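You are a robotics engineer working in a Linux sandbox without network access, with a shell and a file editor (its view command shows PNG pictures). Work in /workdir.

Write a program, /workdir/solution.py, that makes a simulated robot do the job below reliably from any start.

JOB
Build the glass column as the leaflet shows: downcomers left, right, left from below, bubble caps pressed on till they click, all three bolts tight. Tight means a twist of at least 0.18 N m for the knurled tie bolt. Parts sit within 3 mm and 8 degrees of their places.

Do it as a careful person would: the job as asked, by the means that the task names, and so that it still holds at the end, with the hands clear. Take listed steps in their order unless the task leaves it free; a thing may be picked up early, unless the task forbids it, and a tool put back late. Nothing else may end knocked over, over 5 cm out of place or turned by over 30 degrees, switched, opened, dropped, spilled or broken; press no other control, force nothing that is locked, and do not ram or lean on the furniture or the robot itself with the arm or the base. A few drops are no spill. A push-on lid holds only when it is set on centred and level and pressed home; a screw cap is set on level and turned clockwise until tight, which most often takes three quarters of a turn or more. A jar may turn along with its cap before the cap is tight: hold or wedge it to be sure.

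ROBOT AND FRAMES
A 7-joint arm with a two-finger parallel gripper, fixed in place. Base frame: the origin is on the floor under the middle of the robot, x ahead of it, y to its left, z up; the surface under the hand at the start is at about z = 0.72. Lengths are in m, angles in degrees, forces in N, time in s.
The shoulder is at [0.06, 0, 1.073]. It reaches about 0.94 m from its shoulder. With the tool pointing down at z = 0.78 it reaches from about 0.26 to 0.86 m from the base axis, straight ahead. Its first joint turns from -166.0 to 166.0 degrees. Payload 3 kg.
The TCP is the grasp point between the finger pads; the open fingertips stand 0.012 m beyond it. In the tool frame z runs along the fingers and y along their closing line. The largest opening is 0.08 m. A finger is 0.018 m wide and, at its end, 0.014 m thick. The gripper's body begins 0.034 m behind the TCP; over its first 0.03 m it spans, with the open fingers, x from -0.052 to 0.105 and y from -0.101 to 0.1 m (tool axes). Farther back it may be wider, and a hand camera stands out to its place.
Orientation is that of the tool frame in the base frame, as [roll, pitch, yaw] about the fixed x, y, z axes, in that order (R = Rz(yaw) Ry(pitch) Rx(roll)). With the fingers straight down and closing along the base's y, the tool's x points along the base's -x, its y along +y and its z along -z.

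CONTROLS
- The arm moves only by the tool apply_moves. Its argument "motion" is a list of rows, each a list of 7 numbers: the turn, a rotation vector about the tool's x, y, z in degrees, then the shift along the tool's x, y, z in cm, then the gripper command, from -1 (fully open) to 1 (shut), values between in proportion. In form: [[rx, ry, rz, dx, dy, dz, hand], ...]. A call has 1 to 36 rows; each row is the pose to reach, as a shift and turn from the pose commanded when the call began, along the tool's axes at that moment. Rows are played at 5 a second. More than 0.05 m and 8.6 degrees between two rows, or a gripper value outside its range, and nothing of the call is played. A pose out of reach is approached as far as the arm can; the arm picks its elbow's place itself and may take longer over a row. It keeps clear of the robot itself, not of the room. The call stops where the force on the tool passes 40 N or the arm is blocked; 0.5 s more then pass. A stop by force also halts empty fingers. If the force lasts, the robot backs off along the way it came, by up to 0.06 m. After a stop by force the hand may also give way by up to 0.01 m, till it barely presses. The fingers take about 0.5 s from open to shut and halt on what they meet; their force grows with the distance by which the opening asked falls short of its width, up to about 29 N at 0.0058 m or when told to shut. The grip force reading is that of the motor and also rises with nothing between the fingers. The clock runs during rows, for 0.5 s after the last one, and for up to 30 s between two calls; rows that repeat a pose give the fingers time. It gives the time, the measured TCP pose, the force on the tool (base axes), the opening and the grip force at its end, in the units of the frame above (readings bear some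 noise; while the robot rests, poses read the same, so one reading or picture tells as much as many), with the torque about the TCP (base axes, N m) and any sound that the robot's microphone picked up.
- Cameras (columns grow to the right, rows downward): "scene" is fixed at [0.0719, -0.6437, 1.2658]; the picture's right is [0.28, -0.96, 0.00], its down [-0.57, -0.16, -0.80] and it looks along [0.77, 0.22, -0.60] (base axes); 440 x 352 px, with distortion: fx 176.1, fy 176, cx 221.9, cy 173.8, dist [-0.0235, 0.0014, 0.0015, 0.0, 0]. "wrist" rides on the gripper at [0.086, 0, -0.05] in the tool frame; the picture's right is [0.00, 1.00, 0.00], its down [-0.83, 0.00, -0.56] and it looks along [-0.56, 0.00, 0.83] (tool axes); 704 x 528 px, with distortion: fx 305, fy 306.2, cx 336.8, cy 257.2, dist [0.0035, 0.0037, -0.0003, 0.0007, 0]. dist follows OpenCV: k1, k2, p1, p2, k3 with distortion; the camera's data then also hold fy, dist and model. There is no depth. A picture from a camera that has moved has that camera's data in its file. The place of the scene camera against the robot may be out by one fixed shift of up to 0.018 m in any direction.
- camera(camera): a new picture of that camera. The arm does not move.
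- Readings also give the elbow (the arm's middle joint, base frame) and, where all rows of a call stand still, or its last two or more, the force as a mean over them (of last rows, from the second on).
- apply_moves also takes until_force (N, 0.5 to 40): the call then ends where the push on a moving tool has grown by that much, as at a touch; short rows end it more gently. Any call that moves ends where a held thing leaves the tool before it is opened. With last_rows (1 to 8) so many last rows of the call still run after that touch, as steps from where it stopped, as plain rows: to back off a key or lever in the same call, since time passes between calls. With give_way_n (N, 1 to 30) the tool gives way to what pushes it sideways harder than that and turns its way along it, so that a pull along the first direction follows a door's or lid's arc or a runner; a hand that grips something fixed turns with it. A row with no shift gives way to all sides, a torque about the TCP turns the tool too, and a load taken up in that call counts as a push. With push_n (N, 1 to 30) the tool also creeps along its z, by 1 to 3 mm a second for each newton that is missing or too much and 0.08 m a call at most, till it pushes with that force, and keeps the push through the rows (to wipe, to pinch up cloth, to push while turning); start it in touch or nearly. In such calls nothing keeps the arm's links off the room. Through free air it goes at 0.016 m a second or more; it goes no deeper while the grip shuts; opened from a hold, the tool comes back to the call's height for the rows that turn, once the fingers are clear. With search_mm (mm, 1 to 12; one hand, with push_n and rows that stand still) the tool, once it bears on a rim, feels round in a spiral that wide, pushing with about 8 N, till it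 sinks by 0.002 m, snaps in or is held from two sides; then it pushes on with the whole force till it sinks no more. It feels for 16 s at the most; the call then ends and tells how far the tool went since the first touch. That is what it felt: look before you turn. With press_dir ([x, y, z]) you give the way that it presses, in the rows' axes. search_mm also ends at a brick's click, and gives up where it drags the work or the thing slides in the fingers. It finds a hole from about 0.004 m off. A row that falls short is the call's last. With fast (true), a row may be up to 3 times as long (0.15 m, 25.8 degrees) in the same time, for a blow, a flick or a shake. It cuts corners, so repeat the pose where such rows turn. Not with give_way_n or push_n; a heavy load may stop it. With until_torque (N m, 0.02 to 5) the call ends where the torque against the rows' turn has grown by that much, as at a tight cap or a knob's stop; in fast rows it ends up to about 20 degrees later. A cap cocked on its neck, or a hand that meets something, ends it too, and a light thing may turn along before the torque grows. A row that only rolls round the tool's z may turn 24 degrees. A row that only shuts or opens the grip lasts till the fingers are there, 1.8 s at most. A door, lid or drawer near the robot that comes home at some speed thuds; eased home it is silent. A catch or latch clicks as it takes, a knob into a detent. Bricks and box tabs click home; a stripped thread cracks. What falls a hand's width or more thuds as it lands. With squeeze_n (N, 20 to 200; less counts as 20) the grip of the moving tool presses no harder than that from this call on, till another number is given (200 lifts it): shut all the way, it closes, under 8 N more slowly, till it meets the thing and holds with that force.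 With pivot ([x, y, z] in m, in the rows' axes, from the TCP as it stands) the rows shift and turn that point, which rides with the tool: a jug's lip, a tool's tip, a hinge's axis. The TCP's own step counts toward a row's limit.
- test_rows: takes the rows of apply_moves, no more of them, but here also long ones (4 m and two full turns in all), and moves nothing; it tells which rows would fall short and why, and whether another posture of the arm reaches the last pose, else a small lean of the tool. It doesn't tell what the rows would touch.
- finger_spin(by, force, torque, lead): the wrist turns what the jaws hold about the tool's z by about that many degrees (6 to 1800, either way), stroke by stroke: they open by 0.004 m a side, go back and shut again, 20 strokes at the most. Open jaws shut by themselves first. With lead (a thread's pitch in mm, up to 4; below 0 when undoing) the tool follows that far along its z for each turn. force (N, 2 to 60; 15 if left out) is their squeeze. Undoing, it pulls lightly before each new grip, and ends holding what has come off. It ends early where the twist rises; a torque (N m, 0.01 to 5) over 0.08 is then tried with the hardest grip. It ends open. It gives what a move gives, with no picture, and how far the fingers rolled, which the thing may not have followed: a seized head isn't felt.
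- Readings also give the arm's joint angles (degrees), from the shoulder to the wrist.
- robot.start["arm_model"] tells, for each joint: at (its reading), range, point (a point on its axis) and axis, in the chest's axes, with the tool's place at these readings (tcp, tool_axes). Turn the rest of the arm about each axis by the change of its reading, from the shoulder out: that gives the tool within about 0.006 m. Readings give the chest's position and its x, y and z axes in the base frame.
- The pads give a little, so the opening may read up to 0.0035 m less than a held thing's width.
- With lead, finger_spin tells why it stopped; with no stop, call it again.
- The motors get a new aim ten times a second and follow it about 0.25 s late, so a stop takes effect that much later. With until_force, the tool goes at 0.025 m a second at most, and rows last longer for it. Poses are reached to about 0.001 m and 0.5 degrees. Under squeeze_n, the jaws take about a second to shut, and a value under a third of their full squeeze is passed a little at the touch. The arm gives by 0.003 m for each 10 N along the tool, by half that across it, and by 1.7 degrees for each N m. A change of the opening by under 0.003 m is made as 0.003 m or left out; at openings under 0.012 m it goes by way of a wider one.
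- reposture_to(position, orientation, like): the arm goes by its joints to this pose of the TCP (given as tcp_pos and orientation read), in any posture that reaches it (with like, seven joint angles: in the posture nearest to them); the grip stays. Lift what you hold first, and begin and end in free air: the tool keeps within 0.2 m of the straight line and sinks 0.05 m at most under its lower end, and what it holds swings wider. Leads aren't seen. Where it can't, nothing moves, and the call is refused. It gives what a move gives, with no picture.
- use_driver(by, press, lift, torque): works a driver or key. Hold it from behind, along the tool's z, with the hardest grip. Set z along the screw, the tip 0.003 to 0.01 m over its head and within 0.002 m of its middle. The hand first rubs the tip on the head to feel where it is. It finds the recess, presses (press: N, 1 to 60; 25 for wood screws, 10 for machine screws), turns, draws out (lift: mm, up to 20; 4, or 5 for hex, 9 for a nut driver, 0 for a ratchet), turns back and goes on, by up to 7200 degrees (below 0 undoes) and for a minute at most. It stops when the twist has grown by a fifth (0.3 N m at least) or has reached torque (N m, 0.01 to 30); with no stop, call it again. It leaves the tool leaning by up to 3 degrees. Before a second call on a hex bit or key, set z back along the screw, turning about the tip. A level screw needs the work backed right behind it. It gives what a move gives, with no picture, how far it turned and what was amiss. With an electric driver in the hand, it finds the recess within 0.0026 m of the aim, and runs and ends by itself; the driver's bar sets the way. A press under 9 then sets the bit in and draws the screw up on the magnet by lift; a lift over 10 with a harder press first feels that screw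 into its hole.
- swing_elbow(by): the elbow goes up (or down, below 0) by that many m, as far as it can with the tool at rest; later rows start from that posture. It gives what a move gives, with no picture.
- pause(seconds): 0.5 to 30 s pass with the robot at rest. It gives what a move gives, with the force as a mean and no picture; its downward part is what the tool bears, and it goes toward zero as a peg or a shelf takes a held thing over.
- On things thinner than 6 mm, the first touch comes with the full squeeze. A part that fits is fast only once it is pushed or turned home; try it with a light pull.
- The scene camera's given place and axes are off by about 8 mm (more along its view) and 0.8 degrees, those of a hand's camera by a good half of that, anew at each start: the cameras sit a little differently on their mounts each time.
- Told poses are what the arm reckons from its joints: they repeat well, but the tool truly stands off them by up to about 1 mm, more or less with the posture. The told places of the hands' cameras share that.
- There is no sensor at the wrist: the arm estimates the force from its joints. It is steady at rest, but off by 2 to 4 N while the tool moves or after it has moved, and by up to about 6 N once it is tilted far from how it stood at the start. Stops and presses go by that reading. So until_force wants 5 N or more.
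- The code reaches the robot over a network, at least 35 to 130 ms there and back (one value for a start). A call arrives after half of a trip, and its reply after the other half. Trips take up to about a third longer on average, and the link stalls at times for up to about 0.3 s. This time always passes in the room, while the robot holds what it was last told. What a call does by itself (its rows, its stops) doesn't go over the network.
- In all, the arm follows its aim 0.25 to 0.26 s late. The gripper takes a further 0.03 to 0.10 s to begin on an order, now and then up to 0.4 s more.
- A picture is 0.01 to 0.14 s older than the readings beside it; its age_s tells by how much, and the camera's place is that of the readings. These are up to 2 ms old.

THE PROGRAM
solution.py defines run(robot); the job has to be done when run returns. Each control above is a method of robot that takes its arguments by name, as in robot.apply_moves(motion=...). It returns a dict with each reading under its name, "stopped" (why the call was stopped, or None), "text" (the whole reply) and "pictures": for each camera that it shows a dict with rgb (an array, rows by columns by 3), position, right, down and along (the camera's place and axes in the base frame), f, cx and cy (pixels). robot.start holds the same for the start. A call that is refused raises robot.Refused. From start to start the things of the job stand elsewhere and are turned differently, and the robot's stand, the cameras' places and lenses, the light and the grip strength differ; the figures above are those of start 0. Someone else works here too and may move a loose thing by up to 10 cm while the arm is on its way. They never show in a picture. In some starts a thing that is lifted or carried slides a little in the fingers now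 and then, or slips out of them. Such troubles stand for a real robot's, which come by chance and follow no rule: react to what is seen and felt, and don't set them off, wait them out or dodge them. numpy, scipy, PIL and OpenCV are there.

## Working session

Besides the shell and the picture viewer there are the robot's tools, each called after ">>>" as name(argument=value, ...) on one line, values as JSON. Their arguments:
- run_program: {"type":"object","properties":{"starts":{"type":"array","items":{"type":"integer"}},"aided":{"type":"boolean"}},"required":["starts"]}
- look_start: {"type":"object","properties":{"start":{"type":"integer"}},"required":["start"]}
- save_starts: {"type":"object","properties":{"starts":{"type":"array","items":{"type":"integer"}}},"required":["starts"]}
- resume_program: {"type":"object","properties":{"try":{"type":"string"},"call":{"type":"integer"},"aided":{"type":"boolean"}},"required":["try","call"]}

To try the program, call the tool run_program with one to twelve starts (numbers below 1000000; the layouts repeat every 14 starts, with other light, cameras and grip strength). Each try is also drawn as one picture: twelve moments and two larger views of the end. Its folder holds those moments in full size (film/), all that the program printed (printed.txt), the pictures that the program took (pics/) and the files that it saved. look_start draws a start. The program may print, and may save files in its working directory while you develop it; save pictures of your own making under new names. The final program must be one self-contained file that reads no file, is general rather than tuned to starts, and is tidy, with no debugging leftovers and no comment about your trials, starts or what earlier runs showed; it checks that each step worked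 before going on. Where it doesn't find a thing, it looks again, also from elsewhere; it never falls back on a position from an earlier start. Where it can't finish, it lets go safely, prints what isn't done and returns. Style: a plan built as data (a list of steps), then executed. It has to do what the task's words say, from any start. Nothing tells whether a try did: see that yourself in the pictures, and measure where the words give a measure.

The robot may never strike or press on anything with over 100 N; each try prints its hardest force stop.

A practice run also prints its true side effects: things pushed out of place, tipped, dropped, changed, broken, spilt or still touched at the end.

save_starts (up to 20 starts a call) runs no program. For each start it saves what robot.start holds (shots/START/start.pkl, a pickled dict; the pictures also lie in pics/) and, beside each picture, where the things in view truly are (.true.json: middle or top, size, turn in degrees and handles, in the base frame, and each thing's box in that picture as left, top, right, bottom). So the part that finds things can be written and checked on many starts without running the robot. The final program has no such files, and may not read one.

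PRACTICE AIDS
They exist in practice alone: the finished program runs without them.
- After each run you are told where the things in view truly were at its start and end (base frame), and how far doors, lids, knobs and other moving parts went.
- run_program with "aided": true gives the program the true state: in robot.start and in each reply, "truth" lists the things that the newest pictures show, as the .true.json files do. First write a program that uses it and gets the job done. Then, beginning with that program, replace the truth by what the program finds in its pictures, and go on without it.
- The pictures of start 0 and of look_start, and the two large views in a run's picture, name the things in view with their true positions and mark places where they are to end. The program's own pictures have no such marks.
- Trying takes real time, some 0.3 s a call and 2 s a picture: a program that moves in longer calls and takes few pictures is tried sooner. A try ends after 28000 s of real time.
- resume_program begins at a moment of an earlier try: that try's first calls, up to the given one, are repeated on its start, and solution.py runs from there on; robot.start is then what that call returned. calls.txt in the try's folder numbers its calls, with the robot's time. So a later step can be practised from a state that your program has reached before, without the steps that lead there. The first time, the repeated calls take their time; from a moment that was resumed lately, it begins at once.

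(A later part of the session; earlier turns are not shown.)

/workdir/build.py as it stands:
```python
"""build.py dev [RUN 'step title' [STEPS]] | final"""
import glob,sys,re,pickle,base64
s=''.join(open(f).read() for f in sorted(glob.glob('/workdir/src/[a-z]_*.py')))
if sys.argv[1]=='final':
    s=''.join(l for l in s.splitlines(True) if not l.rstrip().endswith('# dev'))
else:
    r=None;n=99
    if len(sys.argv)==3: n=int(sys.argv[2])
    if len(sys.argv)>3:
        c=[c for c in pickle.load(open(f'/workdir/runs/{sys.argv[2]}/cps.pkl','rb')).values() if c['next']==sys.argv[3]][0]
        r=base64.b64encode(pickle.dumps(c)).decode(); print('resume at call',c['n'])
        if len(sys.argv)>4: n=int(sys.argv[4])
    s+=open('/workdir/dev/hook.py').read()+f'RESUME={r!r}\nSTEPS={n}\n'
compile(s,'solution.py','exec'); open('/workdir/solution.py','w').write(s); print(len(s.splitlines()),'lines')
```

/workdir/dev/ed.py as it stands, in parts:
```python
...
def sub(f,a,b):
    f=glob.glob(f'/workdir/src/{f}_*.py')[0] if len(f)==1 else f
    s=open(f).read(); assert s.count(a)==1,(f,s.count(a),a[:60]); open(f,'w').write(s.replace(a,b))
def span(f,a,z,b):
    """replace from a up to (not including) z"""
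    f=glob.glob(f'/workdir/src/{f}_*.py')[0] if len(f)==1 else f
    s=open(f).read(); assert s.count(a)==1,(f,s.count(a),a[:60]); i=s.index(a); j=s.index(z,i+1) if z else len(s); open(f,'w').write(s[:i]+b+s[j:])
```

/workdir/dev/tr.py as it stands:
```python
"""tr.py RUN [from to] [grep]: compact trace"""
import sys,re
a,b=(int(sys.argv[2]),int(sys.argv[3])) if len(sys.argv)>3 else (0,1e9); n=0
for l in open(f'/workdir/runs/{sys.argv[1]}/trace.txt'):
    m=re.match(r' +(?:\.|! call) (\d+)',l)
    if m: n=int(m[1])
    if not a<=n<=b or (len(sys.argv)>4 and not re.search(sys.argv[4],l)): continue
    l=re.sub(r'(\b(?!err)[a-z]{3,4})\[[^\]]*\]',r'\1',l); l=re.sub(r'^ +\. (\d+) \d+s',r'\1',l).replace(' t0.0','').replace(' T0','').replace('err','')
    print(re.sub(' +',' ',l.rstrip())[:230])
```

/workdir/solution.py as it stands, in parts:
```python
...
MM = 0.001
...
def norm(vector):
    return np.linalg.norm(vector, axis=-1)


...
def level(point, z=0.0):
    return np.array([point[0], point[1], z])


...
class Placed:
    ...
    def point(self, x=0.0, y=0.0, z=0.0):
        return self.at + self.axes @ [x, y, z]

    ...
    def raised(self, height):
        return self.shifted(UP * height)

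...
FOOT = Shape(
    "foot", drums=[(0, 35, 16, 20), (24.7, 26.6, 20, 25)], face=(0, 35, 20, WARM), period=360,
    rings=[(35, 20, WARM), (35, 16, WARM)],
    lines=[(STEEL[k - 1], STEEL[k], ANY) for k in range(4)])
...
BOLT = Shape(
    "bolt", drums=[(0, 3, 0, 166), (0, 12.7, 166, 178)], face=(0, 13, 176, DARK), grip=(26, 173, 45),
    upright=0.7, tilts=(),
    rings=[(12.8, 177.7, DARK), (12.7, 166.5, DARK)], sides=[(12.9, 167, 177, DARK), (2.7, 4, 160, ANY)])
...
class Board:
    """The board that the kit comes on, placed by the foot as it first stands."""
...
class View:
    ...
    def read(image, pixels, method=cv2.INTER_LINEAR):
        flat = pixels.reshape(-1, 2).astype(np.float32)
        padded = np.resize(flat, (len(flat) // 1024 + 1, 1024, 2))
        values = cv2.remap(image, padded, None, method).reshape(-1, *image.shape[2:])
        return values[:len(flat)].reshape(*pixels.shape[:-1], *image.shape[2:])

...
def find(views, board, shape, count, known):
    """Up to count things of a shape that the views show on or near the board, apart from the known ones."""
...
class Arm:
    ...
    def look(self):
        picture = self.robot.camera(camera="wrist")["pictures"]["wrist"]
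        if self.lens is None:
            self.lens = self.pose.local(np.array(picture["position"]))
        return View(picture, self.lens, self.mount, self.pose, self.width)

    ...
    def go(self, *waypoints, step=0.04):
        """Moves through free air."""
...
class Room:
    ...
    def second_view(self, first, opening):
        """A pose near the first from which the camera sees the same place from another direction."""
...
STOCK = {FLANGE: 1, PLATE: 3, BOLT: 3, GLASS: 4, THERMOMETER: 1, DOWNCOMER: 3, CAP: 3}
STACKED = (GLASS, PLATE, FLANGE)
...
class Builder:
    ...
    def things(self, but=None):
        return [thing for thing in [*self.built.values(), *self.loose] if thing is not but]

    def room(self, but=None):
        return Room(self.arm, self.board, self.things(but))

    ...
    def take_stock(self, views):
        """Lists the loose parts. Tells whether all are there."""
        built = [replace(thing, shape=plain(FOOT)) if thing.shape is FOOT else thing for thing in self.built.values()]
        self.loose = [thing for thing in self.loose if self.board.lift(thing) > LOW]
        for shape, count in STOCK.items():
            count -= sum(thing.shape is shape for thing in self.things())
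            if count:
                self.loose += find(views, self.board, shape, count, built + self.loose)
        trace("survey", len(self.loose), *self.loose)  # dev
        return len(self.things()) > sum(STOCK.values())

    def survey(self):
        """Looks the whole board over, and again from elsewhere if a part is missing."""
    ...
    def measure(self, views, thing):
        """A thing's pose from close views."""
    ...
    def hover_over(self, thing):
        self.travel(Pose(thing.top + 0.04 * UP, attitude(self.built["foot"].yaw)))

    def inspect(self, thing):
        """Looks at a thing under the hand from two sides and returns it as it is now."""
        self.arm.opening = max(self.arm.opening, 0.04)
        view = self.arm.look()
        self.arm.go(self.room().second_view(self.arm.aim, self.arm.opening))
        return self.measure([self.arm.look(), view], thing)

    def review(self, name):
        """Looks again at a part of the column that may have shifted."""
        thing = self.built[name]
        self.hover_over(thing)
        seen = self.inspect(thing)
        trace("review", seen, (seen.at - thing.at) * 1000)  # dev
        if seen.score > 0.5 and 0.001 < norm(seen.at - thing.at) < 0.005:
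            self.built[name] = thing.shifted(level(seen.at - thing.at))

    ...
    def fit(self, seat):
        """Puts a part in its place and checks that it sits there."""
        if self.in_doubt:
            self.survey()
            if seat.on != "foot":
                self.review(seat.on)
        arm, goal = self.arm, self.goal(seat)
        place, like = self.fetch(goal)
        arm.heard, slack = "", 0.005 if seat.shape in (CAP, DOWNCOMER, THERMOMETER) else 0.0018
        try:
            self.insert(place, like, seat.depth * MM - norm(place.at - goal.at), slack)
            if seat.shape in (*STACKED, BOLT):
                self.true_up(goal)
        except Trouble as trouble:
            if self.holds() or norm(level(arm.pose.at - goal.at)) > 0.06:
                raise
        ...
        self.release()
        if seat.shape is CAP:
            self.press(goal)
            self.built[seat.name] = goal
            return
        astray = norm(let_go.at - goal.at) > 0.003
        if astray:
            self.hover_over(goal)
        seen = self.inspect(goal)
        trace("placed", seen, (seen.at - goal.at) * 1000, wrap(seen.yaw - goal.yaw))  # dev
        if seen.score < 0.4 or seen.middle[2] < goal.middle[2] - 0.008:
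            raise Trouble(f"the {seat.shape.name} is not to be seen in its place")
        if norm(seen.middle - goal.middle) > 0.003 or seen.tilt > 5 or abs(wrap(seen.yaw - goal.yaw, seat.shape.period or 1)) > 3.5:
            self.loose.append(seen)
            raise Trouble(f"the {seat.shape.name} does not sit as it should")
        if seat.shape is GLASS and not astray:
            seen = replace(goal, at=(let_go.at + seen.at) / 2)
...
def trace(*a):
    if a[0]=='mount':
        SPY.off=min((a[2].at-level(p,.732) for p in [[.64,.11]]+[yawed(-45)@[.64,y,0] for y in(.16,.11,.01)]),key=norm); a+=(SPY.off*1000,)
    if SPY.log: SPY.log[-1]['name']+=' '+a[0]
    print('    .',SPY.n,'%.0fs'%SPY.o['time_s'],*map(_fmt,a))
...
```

```bash
cd /workdir; cat src/e_arm.py src/f_plan.py; cat dev/hook.py dev/doubt.py
```

```text
# ---------------------------------------------------------------- the arm

WIDE, SHUT = 0.08, 0.0
TOUCH = 8  # N
UPPER_ARM, FOREARM = 0.3266, 0.3928


def attitude(heading, lean=0.0):
    """Tool axes with the camera looking along a heading, and the fingers leaning that way from straight down."""
    return yawed(heading) @ rot([0, -lean, 0]) @ np.diag([-1.0, 1.0, -1.0])


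class Arm:
    """Moves the tool and keeps track of where it was told to go (aim) and where it is (pose)."""

    def __init__(self, robot):
        self.robot, self.opening, self.heard = robot, WIDE, ""
        self.lens, self.mount = None, np.zeros(6)
        self.note(robot.start)
        self.aim = self.pose
        self.shoulder = np.array(robot.start["chest position"]) + [0.06, 0, 0]

    def note(self, reply):
        self.pose = Pose(np.array(reply["tcp_pos"]), Rotation.from_euler("xyz", reply["orientation"], degrees=True).as_matrix())
        self.force, self.width = np.array(reply["wrist_force"]), reply["width"]
        self.joints, self.heard = reply["joint angles"], self.heard + str(reply.get("heard", ""))
        self.stopped = reply.get("stopped") or next((remark for remark in reply if "out of reach" in remark), None)

    def heard_click(self):
        return "snap" in self.heard or "click" in self.heard

    def look(self):
        picture = self.robot.camera(camera="wrist")["pictures"]["wrist"]
        if self.lens is None:
            self.lens = self.pose.local(np.array(picture["position"]))
        return View(picture, self.lens, self.mount, self.pose, self.width)

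    def roll(self, pose):
        """How far the last joint is from the middle of its range in a pose."""
        return wrap(bearing(pose.axes[:, 1]) - bearing(pose.at - self.shoulder) - 135)

    def wrist(self, pose):
        """The wrist's place in a pose, and its axle, which points to the left."""
        back = pose.point(z=-0.207)
        axle = unit(np.cross(back - self.shoulder, pose.axes[:, 2]))
        return back - 0.088 * np.cross(pose.axes[:, 2], axle), axle

    def stretch(self, pose):
        """The share of the arm's full length that a pose needs."""
        return norm(self.wrist(pose)[0] - self.shoulder) / (UPPER_ARM + FOREARM)

    def forearm(self, pose):
        """The direction in which the forearm leaves the wrist."""
        wrist, axle = self.wrist(pose)
        span = norm(self.shoulder - wrist)
        rise = np.arccos(min((span ** 2 + FOREARM ** 2 - UPPER_ARM ** 2) / (2 * span * FOREARM), 1))
        return rot(axle * (np.degrees(rise) + 12)) @ unit(self.shoulder - wrist)

    def bend(self, pose):
        """The angle of the wrist's middle joint; below zero, the hand is bent back."""
        forearm, back = self.forearm(pose), -pose.axes[:, 2]
        return np.degrees(np.arctan2(np.cross(forearm, back) @ self.wrist(pose)[1], forearm @ back))

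    def reaches(self, pose):
        return 0.36 < self.stretch(pose) < 0.992 and abs(self.roll(pose)) < 150 and self.bend(pose) > -18

    def lifted(self, pose, height):
        """A pose moved up to a height, or as near to it as the arm reaches."""
        rises = np.linspace(height - pose.at[2], 0, 20)
        return pose.raised(next((rise for rise in rises if self.stretch(pose.raised(rise)) < 0.993), 0))

    def between(self, start, end, step=0.04, turn=8.0):
        """Poses along a straight line, changing the tilt evenly and rolling the way that the last joint allows."""
        tilt, last_tilt = (rotvec(turn_onto(-UP, pose.axes[:, 2])) for pose in (start, end))
        plumb = rot(-tilt) @ start.axes
        swing = self.roll(end) - self.roll(start) + wrap(bearing(end.at - self.shoulder) - bearing(start.at - self.shoulder))
        swing += wrap(bearing(rot(-last_tilt) @ end.axes[:, 1]) - bearing(plumb[:, 1]) - swing)
        count = int(max(norm(end.at - start.at) / step, (abs(swing) + norm(last_tilt - tilt)) / turn)) + 1
        return [Pose(start.at + share * (end.at - start.at), rot(tilt + share * (last_tilt - tilt)) @ yawed(share * swing) @ plumb)
                for share in np.arange(1, count + 1) / count]

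    def play(self, poses, **options):
        """Goes through poses, one a row. Tells whether it got to the last."""
        while poses:
            steps = [pose.seen_from(self.aim) for pose in poses[:36]]
            steps = list(takewhile(lambda step: norm(rotvec(step.axes)) < 150, steps))
            rows = [[*rotvec(step.axes), *step.at * 100, 1 - 2 * self.opening / WIDE] for step in steps]
            reply = self.robot.apply_moves(motion=np.array(rows).tolist(), **options)
            self.note(reply)
            start, end, poses = self.aim, poses[len(rows) - 1], poses[len(rows):]
            if self.stopped:
                way = unit(end.at - start.at)
                on_line = Pose(start.at + way * (way @ (self.pose.at - start.at)), start.axes)
                straight = norm(on_line.at - self.pose.at) < 0.002 and norm(rotvec(start.axes.T @ end.axes)) < 0.2
                self.aim = on_line if straight and "line" in self.stopped else self.pose
                return False
            trust = 0.3 if norm(end.at - start.at) > 0.02 and "until_force" not in options else 0.0
            self.aim = Pose(end.at + trust * (self.pose.at - end.at), end.axes @ rot(trust * rotvec(end.axes.T @ self.pose.axes)))
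        return True

    def go(self, *waypoints, step=0.04):
        """Moves through free air."""
        poses = []
        for start, end in zip((self.aim, *waypoints), waypoints):
            if norm(end.at - start.at) > 1e-4 or norm(rotvec(start.axes.T @ end.axes)) > 0.05:
                poses += self.between(start, end, step) + [end]
        if not self.play(poses):
            raise Trouble(self.stopped.split(";")[0])

    def feel(self, end, step=0.002, force=TOUCH):
        """Moves slowly, until it touches something. Tells whether it got there."""
        return self.play(self.between(self.aim, end, step) + [end], until_force=force)

    def come_down(self, pose, tip):
        """Comes down to a pose, and again with a corrected aim while a tip that rides with the tool is off its mark."""
        self.go(pose)
        for _ in range(2):
            if norm(level(self.pose.point(*tip) - pose.point(*tip))) > 0.0006:
                self.aim = self.pose
                self.go(pose.raised(0.008), pose)

    def raise_elbow(self):
        """Swings the elbow back up if it has wandered to one side."""
        if abs(self.joints[2]) > 30:
            self.note(self.robot.swing_elbow(by=0.3))
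            self.aim = self.pose

    def square_up(self):
        """Takes the posture with the elbow over the line from the shoulder to the hand, which points down in free air."""
        if max(abs(self.joints[2]), abs(self.joints[4])) > 10:
            like = [bearing(self.aim.at - self.shoulder), 0, 0, 115, 0, self.bend(self.aim), -45 - self.roll(self.aim)]
            angles = Rotation.from_matrix(self.aim.axes).as_euler("xyz", degrees=True)
            self.note(self.robot.reposture_to(position=self.aim.at.tolist(), orientation=angles.tolist(), like=list(map(float, like))))
            self.aim = self.pose

    def grip(self, opening, **options):
        self.opening = min(opening, WIDE)
        self.play([self.aim] * 2, **options)

    def relax(self, pushed_from):
        """Takes back the push that has built up since the force read pushed_from."""
        if self.force[2] - pushed_from[2] > 3 and self.pose.at[2] - self.aim.at[2] > 0.0007:
            self.play([self.aim.raised(self.pose.at[2] - self.aim.at[2])] * 2)


# ---------------------------------------------------------------- room for the hand

PAD = 0.007  # from the TCP to where the pads bear on a part
HAND = [[(-0.025, -0.104, -0.105), (0.025, 0.104, -0.031)],   # boxes in the tool frame: body,
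        [(-0.035, -0.06, -0.105), (0.035, 0.06, -0.031)],
        [(-0.055, -0.02, -0.083), (-0.03, 0.02, -0.042)],     # bracket,
        [(0.03, -0.019, -0.088), (0.111, 0.019, -0.043)],     # camera,
        [(-0.033, -0.093, -0.153), (0.033, 0.0, -0.105)],     # plug
        [(-0.048, -0.025, -0.28), (0.048, 0.025, -0.105)],    # and wrist
        [(-0.04, -0.046, -0.28), (0.04, 0.046, -0.105)]]
GIRTH = 0.06  # the radius of the forearm and of the housing to the left of the wrist
HEADROOM = 0.045  # over the board, where the small parts stand


def grip_width(thing, pose):
    """How wide a thing is between the fingers: from end to end, across a downcomer's stem, or across its handle."""
    if abs(thing.axes[:, 2] @ pose.axes[:, 1]) > 0.7:
        return thing.shape.height
    if thing.shape is DOWNCOMER and thing.local(pose.point(z=PAD))[2] < 0.01:
        return 2 * DOWNCOMER.drums[0][1] * MM
    return thing.shape.grip[0] * MM


def open_for(thing, pose):
    return min(grip_width(thing, pose) + 0.01, WIDE)


@dataclass(frozen=True, order=True)
class Style:
    """A way to hold a part: how far up its axis and beside it, the hand leaning from the axis and twisted about its own."""
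    penalty: float
    lean: float
    height: float
    twist: float = 0.0
    aside: float = 0.0


def styles_for(thing, goal):
    """The ways to hold a thing for a goal, the best first. If it is only to be laid elsewhere, any hold will do."""
    shape, styles = thing.shape, []
    most = 90 if thing.fallen else shape.grip[2]
    for lean in range(-most, most + 1, 5):
        dip = 0.005 * (np.cos(np.radians(lean)) - 1) + 0.009 * abs(np.sin(np.radians(lean)))  # of leaning fingertips
        styles.append(Style(abs(abs(lean) - goal.tilt) / 8, lean, shape.grip[1] * MM + (0 if thing.fallen else dip)))
    if thing.fallen and goal.fallen and shape.tilts[0] == 90:
        for side in (-90, 90):
            styles += [Style(1 + 4 * bool(aside), 90, shape.height / 2, side, aside) for aside in (0, -0.007, 0.007)]
            styles += [Style(4, side, share * shape.height) for share in (0, 0.15, 0.5, 1)]
    return sorted(styles)


class Room:
    """The things that the hand has to keep clear of, each as if it reached down to the table."""

    def __init__(self, arm, board, things):
        self.arm, self.board = arm, board
        points = np.vstack([board.leaflet] + [thing.skin for thing in board.holders + things])
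        points = points[np.argsort(-points[:, 2])]
        self.tops = points[np.unique(np.rint(points[:, :2] / 0.002), axis=0, return_index=True)[1]]
        points = np.vstack([self.tops - UP * drop for drop in np.arange(0, 0.3, 0.02)])
        self.points = points[points[:, 2] > board.frame.at[2]]

    def gaps(self, pose, opening, held=None, below=0.02):
        """The distances of the near points and of the ground from the hand, what it holds and the forearm."""
        boxes = np.array(finger_boxes(opening) + HAND)
        lowest = pose.at + corners(boxes).reshape(-1, 3) @ pose.axes.T
        local = pose.local(self.points)
        local = local[(norm(local[:, :2]) < 0.14) & (self.points[:, 2] > lowest[:, 2].min() - below)]
        gaps = [norm(np.maximum(np.maximum(boxes[:, :1] - local, local - boxes[:, 1:]), 0)).min(0)]
        wrist, axle = self.arm.wrist(pose)
        housing = np.linspace(wrist, wrist + 0.09 * axle, 4)
        forearm = np.vstack([housing + self.arm.forearm(pose) * up for up in (0, 0.06, 0.12)] + [pose.point(z=-0.207) + 0.03 * axle])
        tall = self.tops[self.tops[:, 2] > forearm[:, 2].min() - 0.1]
        gaps += [lowest[:, 2] - self.board.ground(lowest), norm(tall - forearm[:, None]).min(0) - GIRTH]
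        if held:
            local, shape = held.carried_by(pose).local(self.points), held.shape
            gaps.append(np.maximum(norm(local[:, :2]) - shape.extent, abs(local[:, 2] - shape.height / 2) - shape.height / 2))
        return np.concatenate(gaps)

    def clear(self, poses, opening, held=None, margin=0.01):
        return all(self.gaps(pose, opening, held).min() > margin for pose in poses)

    def route(self, start, end, opening, held=None):
        """Waypoints straight up, across at the lowest safe height, and straight down."""
        near = norm((end.at - start.at)[:2]) < 0.01
        over, hanging = [start, end], start.at[2] - held.carried_by(start).skin[:, 2].min() if held else 0.012
        lowest = 0 if near else self.board.frame.at[2] + HEADROOM + hanging
        for height in max(start.at[2], end.at[2], lowest) + np.arange(0, 0.4, 0.015):
            over = [self.arm.lifted(pose, height) for pose in over]
            if self.clear(self.arm.between(*over, 0.012, 6), opening, held, 0.004 if near else 0.012):
                return [*over, end]
        raise Trouble("there is no clear way for the hand")

    def grasp(self, thing, angle, style):
        """The tool's pose to hold a thing in some style, from an angle about the thing's axis."""
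        axes = thing.axes @ attitude(angle, style.lean) @ yawed(style.twist)
        pose = Pose(thing.point(z=style.height) + axes @ [style.aside, 0, -PAD], axes)
        tips = pose.at + corners(finger_boxes(open_for(thing, pose))).reshape(-1, 3) @ axes.T
        ground = max(self.board.ground(thing.top), thing.skin[:, 2].min())
        return pose.raised(np.clip(ground + 0.0015 - tips[:, 2].min(), 0, 0.006))

    def cost(self, pose, opening):
        """How awkward a pose is; infinite where the hand can't be."""
        if not self.arm.reaches(pose) or pose.axes[2, 2] > -0.45:
            return np.inf
        gaps = self.gaps(pose, opening, below=0.001)
        if gaps.min() < 0.001:
            return np.inf
        strain = (60 * max(self.arm.stretch(pose) - 0.97, 0) + 20 * max(pose.axes[2, 2] + 0.7, 0)
                  + 10 * abs(pose.axes[2, 1]) + abs(self.arm.roll(pose)) / 2000)
        return np.log1p(np.exp(2 - gaps / 0.003).sum()) + (0.002 / gaps.min()) ** 2 + strain

    def transfer(self, thing, goal):
        """The tool's best poses to take a thing and to put it at a goal, or None."""
        if thing.flipped.tilt < 40:
            return self.transfer(thing.flipped, goal.flipped) if goal.fallen else None
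        shape, least, best = thing.shape, np.inf, None
        first = bearing(-UP @ thing.axes) if thing.tilt > 10 else 0
        period = 1 if thing.fallen or not shape.period else shape.period
        if goal.fallen:
            goal = goal.spun(bearing(-UP @ goal.axes) - first)
        for step, style in product((15, 5), styles_for(thing, goal)):
            if style.penalty > least or (step == 5 and (least < 7 or thing.fallen)):
                continue
            angles = np.arange(0, 360, step)
            takes, puts = ([self.grasp(place, first + angle, style) for angle in angles] for place in (thing, goal))
            costs = [np.array([self.cost(pose, open_for(thing, takes[0])) for pose in poses]) for poses in (takes, puts)]
            rolls = [np.array([self.arm.roll(pose) for pose in poses]) for poses in (takes, puts)]
            swing = abs(rolls[0] - self.arm.roll(self.arm.aim))[:, None] + 1.5 * abs(rolls[0][:, None] - rolls[1])
            total = costs[0][:, None] + costs[1] + swing / 2000 + style.penalty
            total[(angles[:, None] - angles) % period != 0] = np.inf
            take, put = np.unravel_index(total.argmin(), total.shape)
            if total[take, put] < least:
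                least, best = total[take, put], (takes[take], puts[put])
        self.least = least  # dev
        return best

    def second_view(self, first, opening):
        """A pose near the first from which the camera sees the same place from another direction."""
        ahead, aside = -unit(level(first.axes[:, 0])), unit(level(first.axes[:, 1]))
        for shift in (0.07 * ahead, 0.06 * aside, -0.06 * aside, 0.035 * ahead, -0.05 * ahead):
            pose = first.shifted(shift + 0.02 * UP)
            if self.arm.reaches(pose) and self.clear(self.arm.between(first, pose, 0.012), opening, margin=0.004):
                return pose
        return first.raised(0.1)

    def free_places(self, thing):
        """A thing as it would lie in the open within easy reach, pointing one way or another; the roomiest places first.

        One that is upside down is tipped only so far that it falls on its side.
        """
        tilt = max(thing.shape.tilts[0], thing.tilt - 62)
        grid = self.board.grid(0.03, 0).reshape(-1, 3)
        flat = np.ptp(self.board.ground(grid[:, None] + circle(0.035, 8)), axis=1) == 0
        grid = grid[flat & (norm((grid - self.arm.shoulder)[:, :2]) < 0.74)]
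        for spot in grid[np.argsort(-cKDTree(self.tops[:, :2]).query(grid[:, :2])[0])][:3]:
            for angle in range(0, 360, 45):
                place = Thing(thing.shape, thing.at, yawed(angle) @ rot([0, tilt, 0]))
                place = place.shifted(spot - place.middle)
                yield place.raised(-self.board.lift(place))




# ================= development aids
import pickle, base64, time
np.set_printoptions(suppress=True,precision=2,linewidth=250)
_K={'stopped','text','time_s','tcp_pos','orientation','wrist_force','moment','width','finger_force','joint angles','elbow','chest position','chest axes','pictures','truth',"joints allow a turn about the tool's z of",'mean force','arm_model','stops so far'}
class Spy:
    def __init__(s,r):
        global SPY; SPY=s; s.r=r; s.Refused=r.Refused; s.log=[]; s.n=0; s.moves=[]; s.off=np.zeros(3); s.cps={}
        s.start=r.start if 'tcp_pos' in r.start else r.pause(seconds=.5); s.n+='tcp_pos' not in r.start
        s.o=s.start; s.truth=r.start.get('truth') or []; s.b=None
    def apply_moves(s,**k):
        s.n+=1; o=s.o=s.r.apply_moves(**k)
        s.moves.append((s.n,k,{a:b for a,b in o.items() if a not in('pictures','truth','text')}))
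        x={a:b for a,b in o.items() if a not in _K and not a.startswith('stopped in')}
        if (o['stopped'] and 'asked' not in o['stopped']) or (x and x!={'heard':'snap'}): print('   ! call',s.n,o['stopped'],x,o['tcp_pos'],o['wrist_force'],o['width'])
        return o
    def camera(s,**k):
        s.n+=1; o=s.r.camera(**k); s.truth=o.get('truth') or []; h=s.b and s.b.held
        s.log.append(dict(name='%d'%s.n,n=s.n,pic={a:b for a,b in o['pictures']['wrist'].items() if a!='rgb'},truth=s.truth,o={a:b for a,b in s.o.items() if a not in('pictures','truth')},mount=s.b and s.b.arm.mount,lens=s.b.arm.lens,held=h and _pack(h),off=s.off))
        pickle.dump(s.log,open('log.pkl','wb')); return o
    def __getattr__(s,n):
        def f(**k):
            s.n+=1; p=s.o; o=s.o=getattr(s.r,n)(**k); print('    .',s.n,'0s',n,p['joint angles'][2],o['joint angles'][2],(np.array(o['tcp_pos'])-p['tcp_pos'])*1000,wrap(np.array(o['orientation'])-p['orientation']),p['width'],o['width'],o['stopped']); return o
        return f
def _fmt(x):
    if isinstance(x,Thing):
        t='%s%s s%d t%.1f'%(x.shape.name[:4],(x.at*1000).round(1).tolist(),x.score*100,x.tilt)
        c=x.middle+(x.axes[:,0]*{'flange':.013,'foot':.005}.get(x.shape.name,0))-SPY.off
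        T=[q for q in SPY.truth if x.shape.name in q['name']]
        if T:
            q=min(T,key=lambda q:norm(c-q['centre'])); t+=' err%s T%d'%(((c-q['centre'])*1000).round(1).tolist(),q['tilt'])
            if x.shape.period or x.shape is BOLT: t+=' y%.0f/%.0f'%(x.yaw,q['yaw'])
        return t.replace(', ',',')+';'
    if isinstance(x,Pose): return 'h%.0f l%.0f'%(wrap(bearing(x.axes[:,1])-90),np.degrees(np.arcsin(-x.axes[2,0])))
    return '%.2f'%x if isinstance(x,float) else str(x)
def trace(*a):
    if a[0]=='mount':
        SPY.off=min((a[2].at-level(p,.732) for p in [[.64,.11]]+[yawed(-45)@[.64,y,0] for y in(.16,.11,.01)]),key=norm); a+=(SPY.off*1000,)
    if SPY.log: SPY.log[-1]['name']+=' '+a[0]
    print('    .',SPY.n,'%.0fs'%SPY.o['time_s'],*map(_fmt,a))
def _pack(t): return (t.shape.name,t.at,t.axes,t.score)
def _unpack(p): return Thing(globals()[p[0].upper()],*p[1:])
def checkpoint(b,plan):
    extra={k:pickle.loads(pickle.dumps(v)) for k,v in vars(b).items() if k not in('arm','board','built','loose','held','taken_from')}
    SPY.cps[SPY.n]=dict(n=SPY.n,left=len(plan),next=plan and plan[0][0],mount=b.arm.mount,lens=b.arm.lens,off=SPY.off,opening=b.arm.opening,board=_pack(b.board.frame),built={k:_pack(t) for k,t in b.built.items()},loose=[_pack(t) for t in b.loose],extra=extra)
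    pickle.dump(SPY.cps,open('cps.pkl','wb')); pickle.dump(SPY.moves,open('moves.pkl','wb')); pickle.dump(SPY.log,open('log.pkl','wb'))
def resumed(b,plan):
    SPY.b=b
    if RESUME:
        c=pickle.loads(base64.b64decode(RESUME)); SPY.n+=c['n']; SPY.off=c['off']
        b.arm.mount=c['mount']; b.arm.lens=c['lens']; b.arm.opening=c['opening']; b.board=Board(_unpack(c['board'])); b.built={k:_unpack(t) for k,t in c['built'].items()}; b.loose=[_unpack(t) for t in c['loose']]; vars(b).update(c['extra'])
        plan=plan[-c['left']:]
    return plan[:STEPS]
_run=run
def run(robot):
    import sys,traceback
    out=sys.stdout; sys.stdout=open('trace.txt','w',buffering=1)
    try: _run(robot)
    except Exception: traceback.print_exc(file=sys.stdout)
    finally:
        sys.stdout.close(); sys.stdout=out; pickle.dump(SPY.moves,open('moves.pkl','wb'))
        L=open('trace.txt').read().splitlines()
        print(' |'.join([l[1:100] for l in L[:-1] if l.startswith('  ') and l.strip() and not l.startswith('    .') and not 'call' in l][-24:]+[L[-1][:40]]))
_res=resumed
def resumed(b,plan):
    p=_res(b,plan); b.in_doubt=True; return p
```

```bash
cd /workdir/dev; cat ed.py; python tr.py 036_start127 105 200 | cut -c1-260 | head -50; ls ../runs | tail -5
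```

```text
import glob
def sub(f,a,b):
    f=glob.glob(f'/workdir/src/{f}_*.py')[0] if len(f)==1 else f
    s=open(f).read(); assert s.count(a)==1,(f,s.count(a),a[:60]); open(f,'w').write(s.replace(a,b))
def span(f,a,z,b):
    """replace from a up to (not including) z"""
    f=glob.glob(f'/workdir/src/{f}_*.py')[0] if len(f)==1 else f
    s=open(f).read(); assert s.count(a)==1,(f,s.count(a),a[:60]); i=s.index(a); j=s.index(z,i+1) if z else len(s); open(f,'w').write(s[:i]+b+s[j:])
109 placed plat s26 t4.5 [-5.1,-14.5,-2.8] y60/77; [-1.92 -0.63 2.25] -29.80
 the plate is not to be seen in its place
fit plate 1
129 swing_elbow -30.6 -9.1 [-0.3 0.1 -0.2] [ 0.3 -0.1 0. ] 0.0799 0.0799 None
133 foot foot s81; [ 0.39 -0.06 0. ] 0.03
133 survey 16 flan s96 [0.2,-0.0,0.3] y-0/-90; plat s67 [-0.1,-0.2,0.1] y90/90; plat s43 [0.2,2.7,-3.3] y60/90; bolt s78 [-0.6,-170.5,0.8] y-0/-90; bolt s77 [0.4,-0.4,0.5] y-0/-90; bolt s72 [-0.1,-85.6,0.6] y-0/-90; glas s93 [-0.3
155 foot foot s84 [0.2,-0.1,0.5] y-0/-90; [ 0.21 -0.06 0. ] -0.00
155 survey 16 flan s98 [0.3,0.0,-0.1] y-0/-90; plat s70 [0.5,-0.2,1.2] y90/90; plat s45 [-0.1,3.1,-5.3] y62/90; bolt s73 [-0.3,-0.4,0.8] y-0/-90; bolt s71 [-0.8,-0.2,1.0] y-0/-90; bolt s66 [-0.5,-0.9,1.3] y-0/-90; glas s95 [-0.1,-
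159 review glas s54 [-0.2,0.1,0.1]; [-0.02 0.04 0.13]
159 way 0.08 h60 l0 h60 l-0
163 examined plat s79 [-0.1,0.2,-0.5] y90/90;
163 way 0.09 h60 l0 h60 l-0
168 in hand plat s86 t0.1 [0.1,-0.2,-0.4] y90/90; plat s86 t0.1 [0.1,-0.2,-0.7] y90/90;
170 in hand plat s75 t0.1 [0.4,-0.2,0.1] y90/90; plat s75 t0.1 [0.4,-0.2,-0.2] y90/90;
172 lined up [0.25 0.28 6.48]
173 lowered [ 1.48 0.34 12.47] [-0.1 0.3 -4.2]
175 in hand plat s34 t0.9 [0.1,0.9,-1.5] T3 y90/85; plat s34 t0.9 [0.0,0.9,-2.1] T3 y90/85;
176 lined up [0.19 0.38 7.68]
177 lowered [ 2.58 1.94 11.47] [-0.7 0.2 -3.4]
179 in hand plat s27 t0.5 [0.4,1.1,-3.3] T7 y90/77; plat s27 t0.5 [0.4,1.1,-3.4] T7 y90/77;
181 lined up [-0.53 -1.19 5.57]
182 lowered [ 1.03 -0.34 10.77] [ 2. -0.8 -4.5]
184 in hand plat s28 t0.7 [0.3,0.7,-4.7] T7 y90/75; plat s28 t0.7 [0.3,0.7,-5.0] T7 y90/75;
186 lined up [1.04 1.46 5.67]
187 lowered [ 0.82 0.81 10.17] [ 0.6 0.5 -4.2]
 the plate does not go into its place
190 in hand plat s19 t0.4 [1.2,1.5,-4.3] T11 y89/74; plat s19 t0.4 [1.2,1.5,-4.6] T11 y89/74;
192 lined up [0.29 0.05 4.6 ]
193 lowered [1.04 0.43 0.1 ] [0.6 1.1 2.1]
fit plate 1
036_start130
036_start132
036_start135
036_start137
036_start139
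```

```bash
cd /workdir/dev; cp -r ../src /tmp/src_036; python - <<'E'
from ed import *
sub('g','''        for shape, count in STOCK.items():
            count -= sum(thing.shape is shape for thing in self.things())
            if count:
                self.loose += find(views, self.board, shape, count, built + self.loose)
        trace("survey", len(self.loose), *self.loose)  # dev
        return len(self.things()) > sum(STOCK.values())
''','''        for shape in filter(self.missing, STOCK):
            self.loose += find(views, self.board, shape, self.missing(shape), built + self.loose)
        trace("survey", len(self.loose), *self.loose)  # dev
        return not any(map(self.missing, STOCK))
''')
sub('g','''    def room(self, but=None):
''','''    def missing(self, shape):
        return max(STOCK[shape] - sum(thing.shape is shape for thing in self.things()), 0)

    def room(self, but=None):
''')
span('g','''    def inspect(self, thing):''','''    def review(self, name):''','''    def look_twice(self):
        """Two views, from different sides, of what is under the hand."""
        self.arm.opening = max(self.arm.opening, 0.04)
        view = self.arm.look()
        self.arm.go(self.room().second_view(self.arm.aim, self.arm.opening))
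        return [self.arm.look(), view]

    def search_column(self, shape):
        """Looks for a missing part on top of the column."""
        top = [thing for thing in self.built.values() if thing.shape in (FOOT, *STACKED)][-1]
        ledge = Board(replace(self.built["foot"], at=top.point(z=(top.shape.face[2] - 2) * MM)))
        self.hover_over(top.raised(shape.height))
        found = find(self.look_twice(), ledge, shape, 1, [])
        trace("on top", *found)  # dev
        self.loose += [thing for thing in found if norm(level(thing.middle - top.at)) < top.shape.radius + 0.005]

''')
sub('g','seen = self.inspect(thing)','seen = self.measure(self.look_twice(), thing)')
sub('g','seen = self.inspect(goal)','seen = self.measure(self.look_twice(), goal)')
sub('g','''            self.survey()
            if seat.on != "foot":
''','''            self.survey()
            if self.missing(seat.shape) and seat.shape is not BOLT:
                self.search_column(seat.shape)
            if seat.on != "foot":
''')
E
cd ..; python build.py dev 036_start127 'fit plate 1' 3; cat dev/doubt.py >> solution.py; cd dev; python tr.py 036_start127 85 110 | cut -c1-200; grep -n "inspect" ../src/*.py; sed -n 107,112p ../runs/036_start127/calls.txt | cut -c1-150
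```

```text
resume at call 54
1516 lines
86 foot foot s90; [ 0.14 -0.06 0. ] 0.01
86 survey 17 flan s91 [-0.2,0.1,1.1] y-0/-90; plat s72 [-0.1,-0.2,0.4] y90/90; plat s70 [-0.3,-0.3,0.8] y-90/-89; plat s52 [-0.0,-0.0,0.8] y92/90; bolt s78 [-0.5,-170.4,0.3] y-0/-90; bolt s76 [-0.7,-8
90 review glas s95 [-0.2,0.1,0.5]; [-0.01 0.05 0.52]
90 way 0.29 h15 l-0 h-165 l-0
94 examined plat s78 [-0.3,-0.4,0.0] y-90/-89;
94 way 0.30 h15 l-0 h-165 l-0
99 in hand plat s86 t0.2 [-0.4,-0.7,-0.4] y-90/-89; plat s86 t0.2 [-0.4,-0.7,-0.6] y-90/-89;
 ! call 101 stopped in row 4: the held thing left the tool; the commanded pose is now the measured one {} [0.6406, 0.112, 0.8275] [0.6, -0.1, 0.5] 0.0
 stopped in row 4: the held thing left the tool
104 swing_elbow 41.6 21.3 [0.1 0.4 0.3] [ 0.1 -0.1 0. ] 0.0221 0.0221 None
109 placed plat s26 t4.5 [-5.1,-14.5,-2.8] y60/77; [-1.92 -0.63 2.25] -29.80
 the plate is not to be seen in its place
fit plate 1
107 181.8 s camera
108 183.0 s apply_moves
109 183.1 s camera
110 189.0 s apply_moves
111 190.2 s apply_moves
112 191.3 s apply_moves
```

```bash
cd /workdir/dev; python - <<'E'
from ed import *
sub('g','''            if self.missing(seat.shape) and seat.shape is not BOLT:
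                self.search_column(seat.shape)
            if seat.on != "foot":
                self.review(seat.on)
''','''            if seat.on != "foot":
                self.search_on(self.built[seat.on], seat.shape)
                self.review(seat.on)
''')
span('g','''    def search_column(self, shape):''','''    def review(self, name):''','''    def search_on(self, top, shape):
        """If a part of a shape is missing, looks for it on the top of the column."""
        if self.missing(shape):
            ledge = Board(replace(self.built["foot"], at=top.point(z=(top.shape.face[2] - 2) * MM)))
            self.hover_over(top.raised(0.03))
            found = find(self.look_twice(), ledge, shape, 1, [])
            trace("on top", *found)  # dev
            self.loose += [thing for thing in found if norm(level(thing.middle - top.at)) < top.shape.radius + 0.005]

''')
E
cd ..; python build.py dev 036_start127 'fit plate 1' 3; cat dev/doubt.py >> solution.py
```

```text
resume at call 54
1515 lines
```

>>> resume_program(try="036_start127", call=109, aided=true)

```text
start 127: the program ran to its end; ended at 276 s after 48 calls; force stops 0; side effects: none; picture: runs/037_start127/film.png
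truly, at the start (base frame, m): sight glass middle [0.769, 0.495, 0.749], turned 77.0 degrees; bubble plate middle [0.77, 0.28, 0.75], turned 90.0 degrees; brass downcomer middle [0.595, -0.04, 0.75], turned -90.0 degrees; sight glass middle [0.765, 0.38, 0.749], turned -90.0 degrees; bubble plate middle [0.68, 0.28, 0.75], turned -90.0 degrees; brass downcomer middle [0.595, -0.095, 0.75], turned -90.0 degrees; sight glass middle [0.654, 0.527, 0.749], turned 134.0 degrees; bubble plate middle [0.59, 0.28, 0.75], turned 90.0 degrees; brass downcomer middle [0.595, -0.15, 0.75], turned -90.0 degrees; sight glass middle [0.64, 0.424, 0.749], turned -154.0 degrees; three-lobed head flange middle [0.648, -0.235, 0.757], turned -90.0 degrees; dial thermometer middle [0.812, 0.043, 0.751], turned -88.0 degrees; bubble cap middle [0.749, -0.011, 0.741], turned -17.0 degrees; bubble cap middle [0.64, -0.094, 0.741], turned -168.0 degrees; bubble cap middle [0.738, -0.177, 0.741], turned -37.0 degrees; knurled tie bolt middle [0.77, -0.05, 0.821], turned -90.0 degrees
truly, at the end (base frame, m): sight glass middle [0.769, 0.495, 0.749], turned 77.0 degrees; bubble plate middle [0.77, 0.28, 0.75], turned 90.0 degrees; brass downcomer middle [0.595, -0.04, 0.75], turned -90.0 degrees; sight glass middle [0.64, 0.11, 0.769], turned -105.0 degrees; bubble plate middle [0.644, 0.124, 0.797], turned 77.0 degrees; brass downcomer middle [0.595, -0.095, 0.75], turned -90.0 degrees; sight glass middle [0.654, 0.527, 0.749], turned 134.0 degrees; bubble plate middle [0.59, 0.28, 0.75], turned 90.0 degrees; brass downcomer middle [0.595, -0.15, 0.75], turned -90.0 degrees; sight glass middle [0.64, 0.424, 0.749], turned -154.0 degrees; three-lobed head flange middle [0.648, -0.235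, 0.757], turned -90.0 degrees; dial thermometer middle [0.812, 0.043, 0.751], turned -88.0 degrees; bubble cap middle [0.749, -0.011, 0.741], turned -17.0 degrees; bubble cap middle [0.64, -0.094, 0.741], turned -168.0 degrees; bubble cap middle [0.738, -0.177, 0.741], turned -37.0 degrees; knurled tie bolt middle [0.77, -0.05, 0.821], turned -90.0 degrees
 File "solution.py", line 1508, in run |   try: _run(robot) |        ~~~~^^^^^^^ | File "solution.py", line 1445, in run |   while plan and attempt(builder, plan[0]): |                  ~~~~~~~^^^^^^^^^^^^^^^^^^ | File "solution.py", line 1433, in attempt |   method(builder, *arguments) |   ~~~~~~^^^^^^^^^^^^^^^^^^^^^ | File "solution.py", line 1305, in fit |   self.search_on(self.built[seat.on], seat.shape) |                  ~~~~~~~~~~^^^^^^^^^ |KeyError: 'plate 3'
```

```bash
cd /workdir/dev; python - <<'E'
from ed import *
sub('hook.py',"plan=plan[-c['left']:]","plan=plan[[p[0] for p in plan].index(c['next']):]")
E
cd ..; python build.py dev 036_start127 'fit plate 1' 3; cat dev/doubt.py >> solution.py
```

```text
resume at call 54
1515 lines
```

>>> resume_program(try="036_start127", call=109, aided=true)

```text
start 127: the program ran to its end; ended at 408 s after 117 calls; force stops 0; side effects: none; picture: runs/038_start127/film.png
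truly, at the start (base frame, m): sight glass middle [0.769, 0.495, 0.749], turned 77.0 degrees; bubble plate middle [0.77, 0.28, 0.75], turned 90.0 degrees; brass downcomer middle [0.595, -0.04, 0.75], turned -90.0 degrees; sight glass middle [0.765, 0.38, 0.749], turned -90.0 degrees; bubble plate middle [0.68, 0.28, 0.75], turned -90.0 degrees; brass downcomer middle [0.595, -0.095, 0.75], turned -90.0 degrees; sight glass middle [0.654, 0.527, 0.749], turned 134.0 degrees; bubble plate middle [0.59, 0.28, 0.75], turned 90.0 degrees; brass downcomer middle [0.595, -0.15, 0.75], turned -90.0 degrees; sight glass middle [0.64, 0.424, 0.749], turned -154.0 degrees; three-lobed head flange middle [0.648, -0.235, 0.757], turned -90.0 degrees; dial thermometer middle [0.812, 0.043, 0.751], turned -88.0 degrees; bubble cap middle [0.749, -0.011, 0.741], turned -17.0 degrees; bubble cap middle [0.64, -0.094, 0.741], turned -168.0 degrees; bubble cap middle [0.738, -0.177, 0.741], turned -37.0 degrees; knurled tie bolt middle [0.77, -0.05, 0.821], turned -90.0 degrees
truly, at the end (base frame, m): sight glass middle [0.769, 0.495, 0.749], turned 77.0 degrees; bubble plate middle [0.77, 0.28, 0.75], turned 90.0 degrees; brass downcomer middle [0.641, 0.128, 0.789], turned -60.0 degrees; sight glass middle [0.64, 0.111, 0.769], turned -105.0 degrees; bubble plate middle [0.641, 0.111, 0.792], turned 90.0 degrees; sight glass middle [0.654, 0.527, 0.749], turned 134.0 degrees; bubble plate middle [0.59, 0.28, 0.75], turned 90.0 degrees; sight glass middle [0.64, 0.424, 0.749], turned -154.0 degrees; three-lobed head flange middle [0.648, -0.235, 0.757], turned -90.0 degrees; dial thermometer middle [0.812, 0.043, 0.751], turned -88.0 degrees; bubble cap middle [0.641, 0.111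, 0.798], turned -98.0 degrees; bubble cap middle [0.64, -0.094, 0.741], turned -168.0 degrees; column foot middle [0.645, 0.11, 0.744], turned -90.0 degrees; column kit board middle [0.67, 0.11, 0.748], turned -90.0 degrees; column leaflet middle [0.938, 0.4, 0.853], turned -90.0 degrees
the column is built
```

```bash
cd /workdir/dev; python tr.py 038_start127 | cut -c1-200 | head -30; cd ..; python build.py final; grep -n "trace\|# dev" solution.py; python - <<'E'
import ast,re
s=open('/workdir/solution.py').read()
t=ast.parse(s)
names=set()
for n in ast.walk(t):
    if isinstance(n,(ast.FunctionDef,ast.ClassDef)): names.add(n.name)
    if isinstance(n,(ast.Import,ast.ImportFrom)): names|={a.asname or a.name for a in n.names}
for n in t.body:
    if isinstance(n,ast.Assign):
        for x in ast.walk(n.targets[0]):
            if isinstance(x,ast.Name): names.add(x.id)
print('unused',[n for n in names if len(re.findall(r'\b'+n+r'\b',s))<2])
# unused locals
for f in ast.walk(t):
    if isinstance(f,ast.FunctionDef):
        st={x.id for x in ast.walk(f) if isinstance(x,ast.Name) and isinstance(x.ctx,ast.Store)}|{a.arg for a in f.args.args}
        ld={x.id for x in ast.walk(f) if isinstance(x,ast.Name) and isinstance(x.ctx,ast.Load)}
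        if st-ld-{'_','self'}: print(f.name,st-ld)
print([i for i,l in enumerate(s.split('\n')) if len(l)>135], re.findall(r'\n{4,}.{20}',s))
E
```

```text
fit plate 1
74 swing_elbow -30.4 -30.4 [0. 0.3 0. ] [0.1 0. 0.1] 0.0799 0.0799 None
78 foot foot s80; [ 0.28 -0.16 0. ] 0.03
78 survey 16 flan s95 [-0.1,0.1,1.2] y-0/-90; plat s53 [0.1,1.5,-2.1] y91/90; plat s52 [-0.0,0.1,1.0] y92/90; bolt s78 [0.0,-170.5,-0.1] y-0/-90; bolt s76 [-0.2,-0.4,0.3] y-0/-90; bolt s75 [-0.4,-85.5
95 swing_elbow -32.4 -32.5 [0. 0. 0.] [0. 0. 0.] 0.0799 0.0799 None
98 swing_elbow -37.0 -28.5 [0. 0.4 0.2] [0.1 0. 0. ] 0.0799 0.0799 None
102 foot foot s81; [0.19 0.01 0. ] 0.00
102 survey 15 flan s95 [0.3,-0.0,-0.3] y-0/-90; plat s54 [0.4,-0.5,0.2] y91/90; bolt s76 [-0.2,-0.5,0.5] y-0/-90; bolt s74 [-0.5,-85.5,0.6] y-0/-90; bolt s72 [-0.7,-170.5,0.8] y-0/-90; glas s94 [-0.4,
106 on top plat s76 [0.0,0.1,0.1] y76/77;
110 review glas s77 [-0.2,-0.2,-0.0]; [ 0.01 -0.27 -0.03]
110 way 0.04 h46 l0 h60 l-0
114 examined plat s72 [-0.0,0.2,-0.4] y77/77;
114 way 0.02 h47 l-0 h60 l-0
119 in hand plat s83 t0.4 [-0.1,0.2,-0.2] y77/77; plat s83 t0.4 [-0.1,0.2,-0.5] y77/77;
121 in hand plat s79 t0.1 [-0.0,0.3,-0.3] y90/90; plat s79 t0.1 [0.0,0.4,-0.5] y90/90;
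122 lined up [0.51 0.25 5.64]
123 lowered [ 0.19 0.21 -0.56] [0.3 0.6 1. ]
128 placed plat s72 [0.1,0.1,0.3] y89/90; [0.14 0.14 0.27] -0.97
fit downcomer 1
128 way 2.08 h60 l0 h89 l-0
132 examined down s88 [0.1,0.0,-0.4];
132 way 2.07 h60 l0 h89 l-0
137 in hand down s98 t0.1 [-0.5,-0.0,-0.5]; down s98 t0.1 [-0.5,-0.1,-0.8];
139 in hand down s100 t0.1 [-0.8,0.3,-1.0]; down s100 t0.1 [-0.8,0.2,-1.5];
140 lined up [0.21 0.52 4.91]
141 lowered [-0.29 -0.04 -0.48] [-0.4 -1.5 2.8]
146 placed down s80 [0.3,0.3,-0.2]; [-0.17 0.18 -0.16] -0.00
fit cap 1
146 way 9.96 h-30 l25 h89 l25
150 examined cap s71 [0.5,-0.6,-0.6];
1425 lines
unused ['run']
[1247] ['\n\n\n\n\n# ------------------']
```

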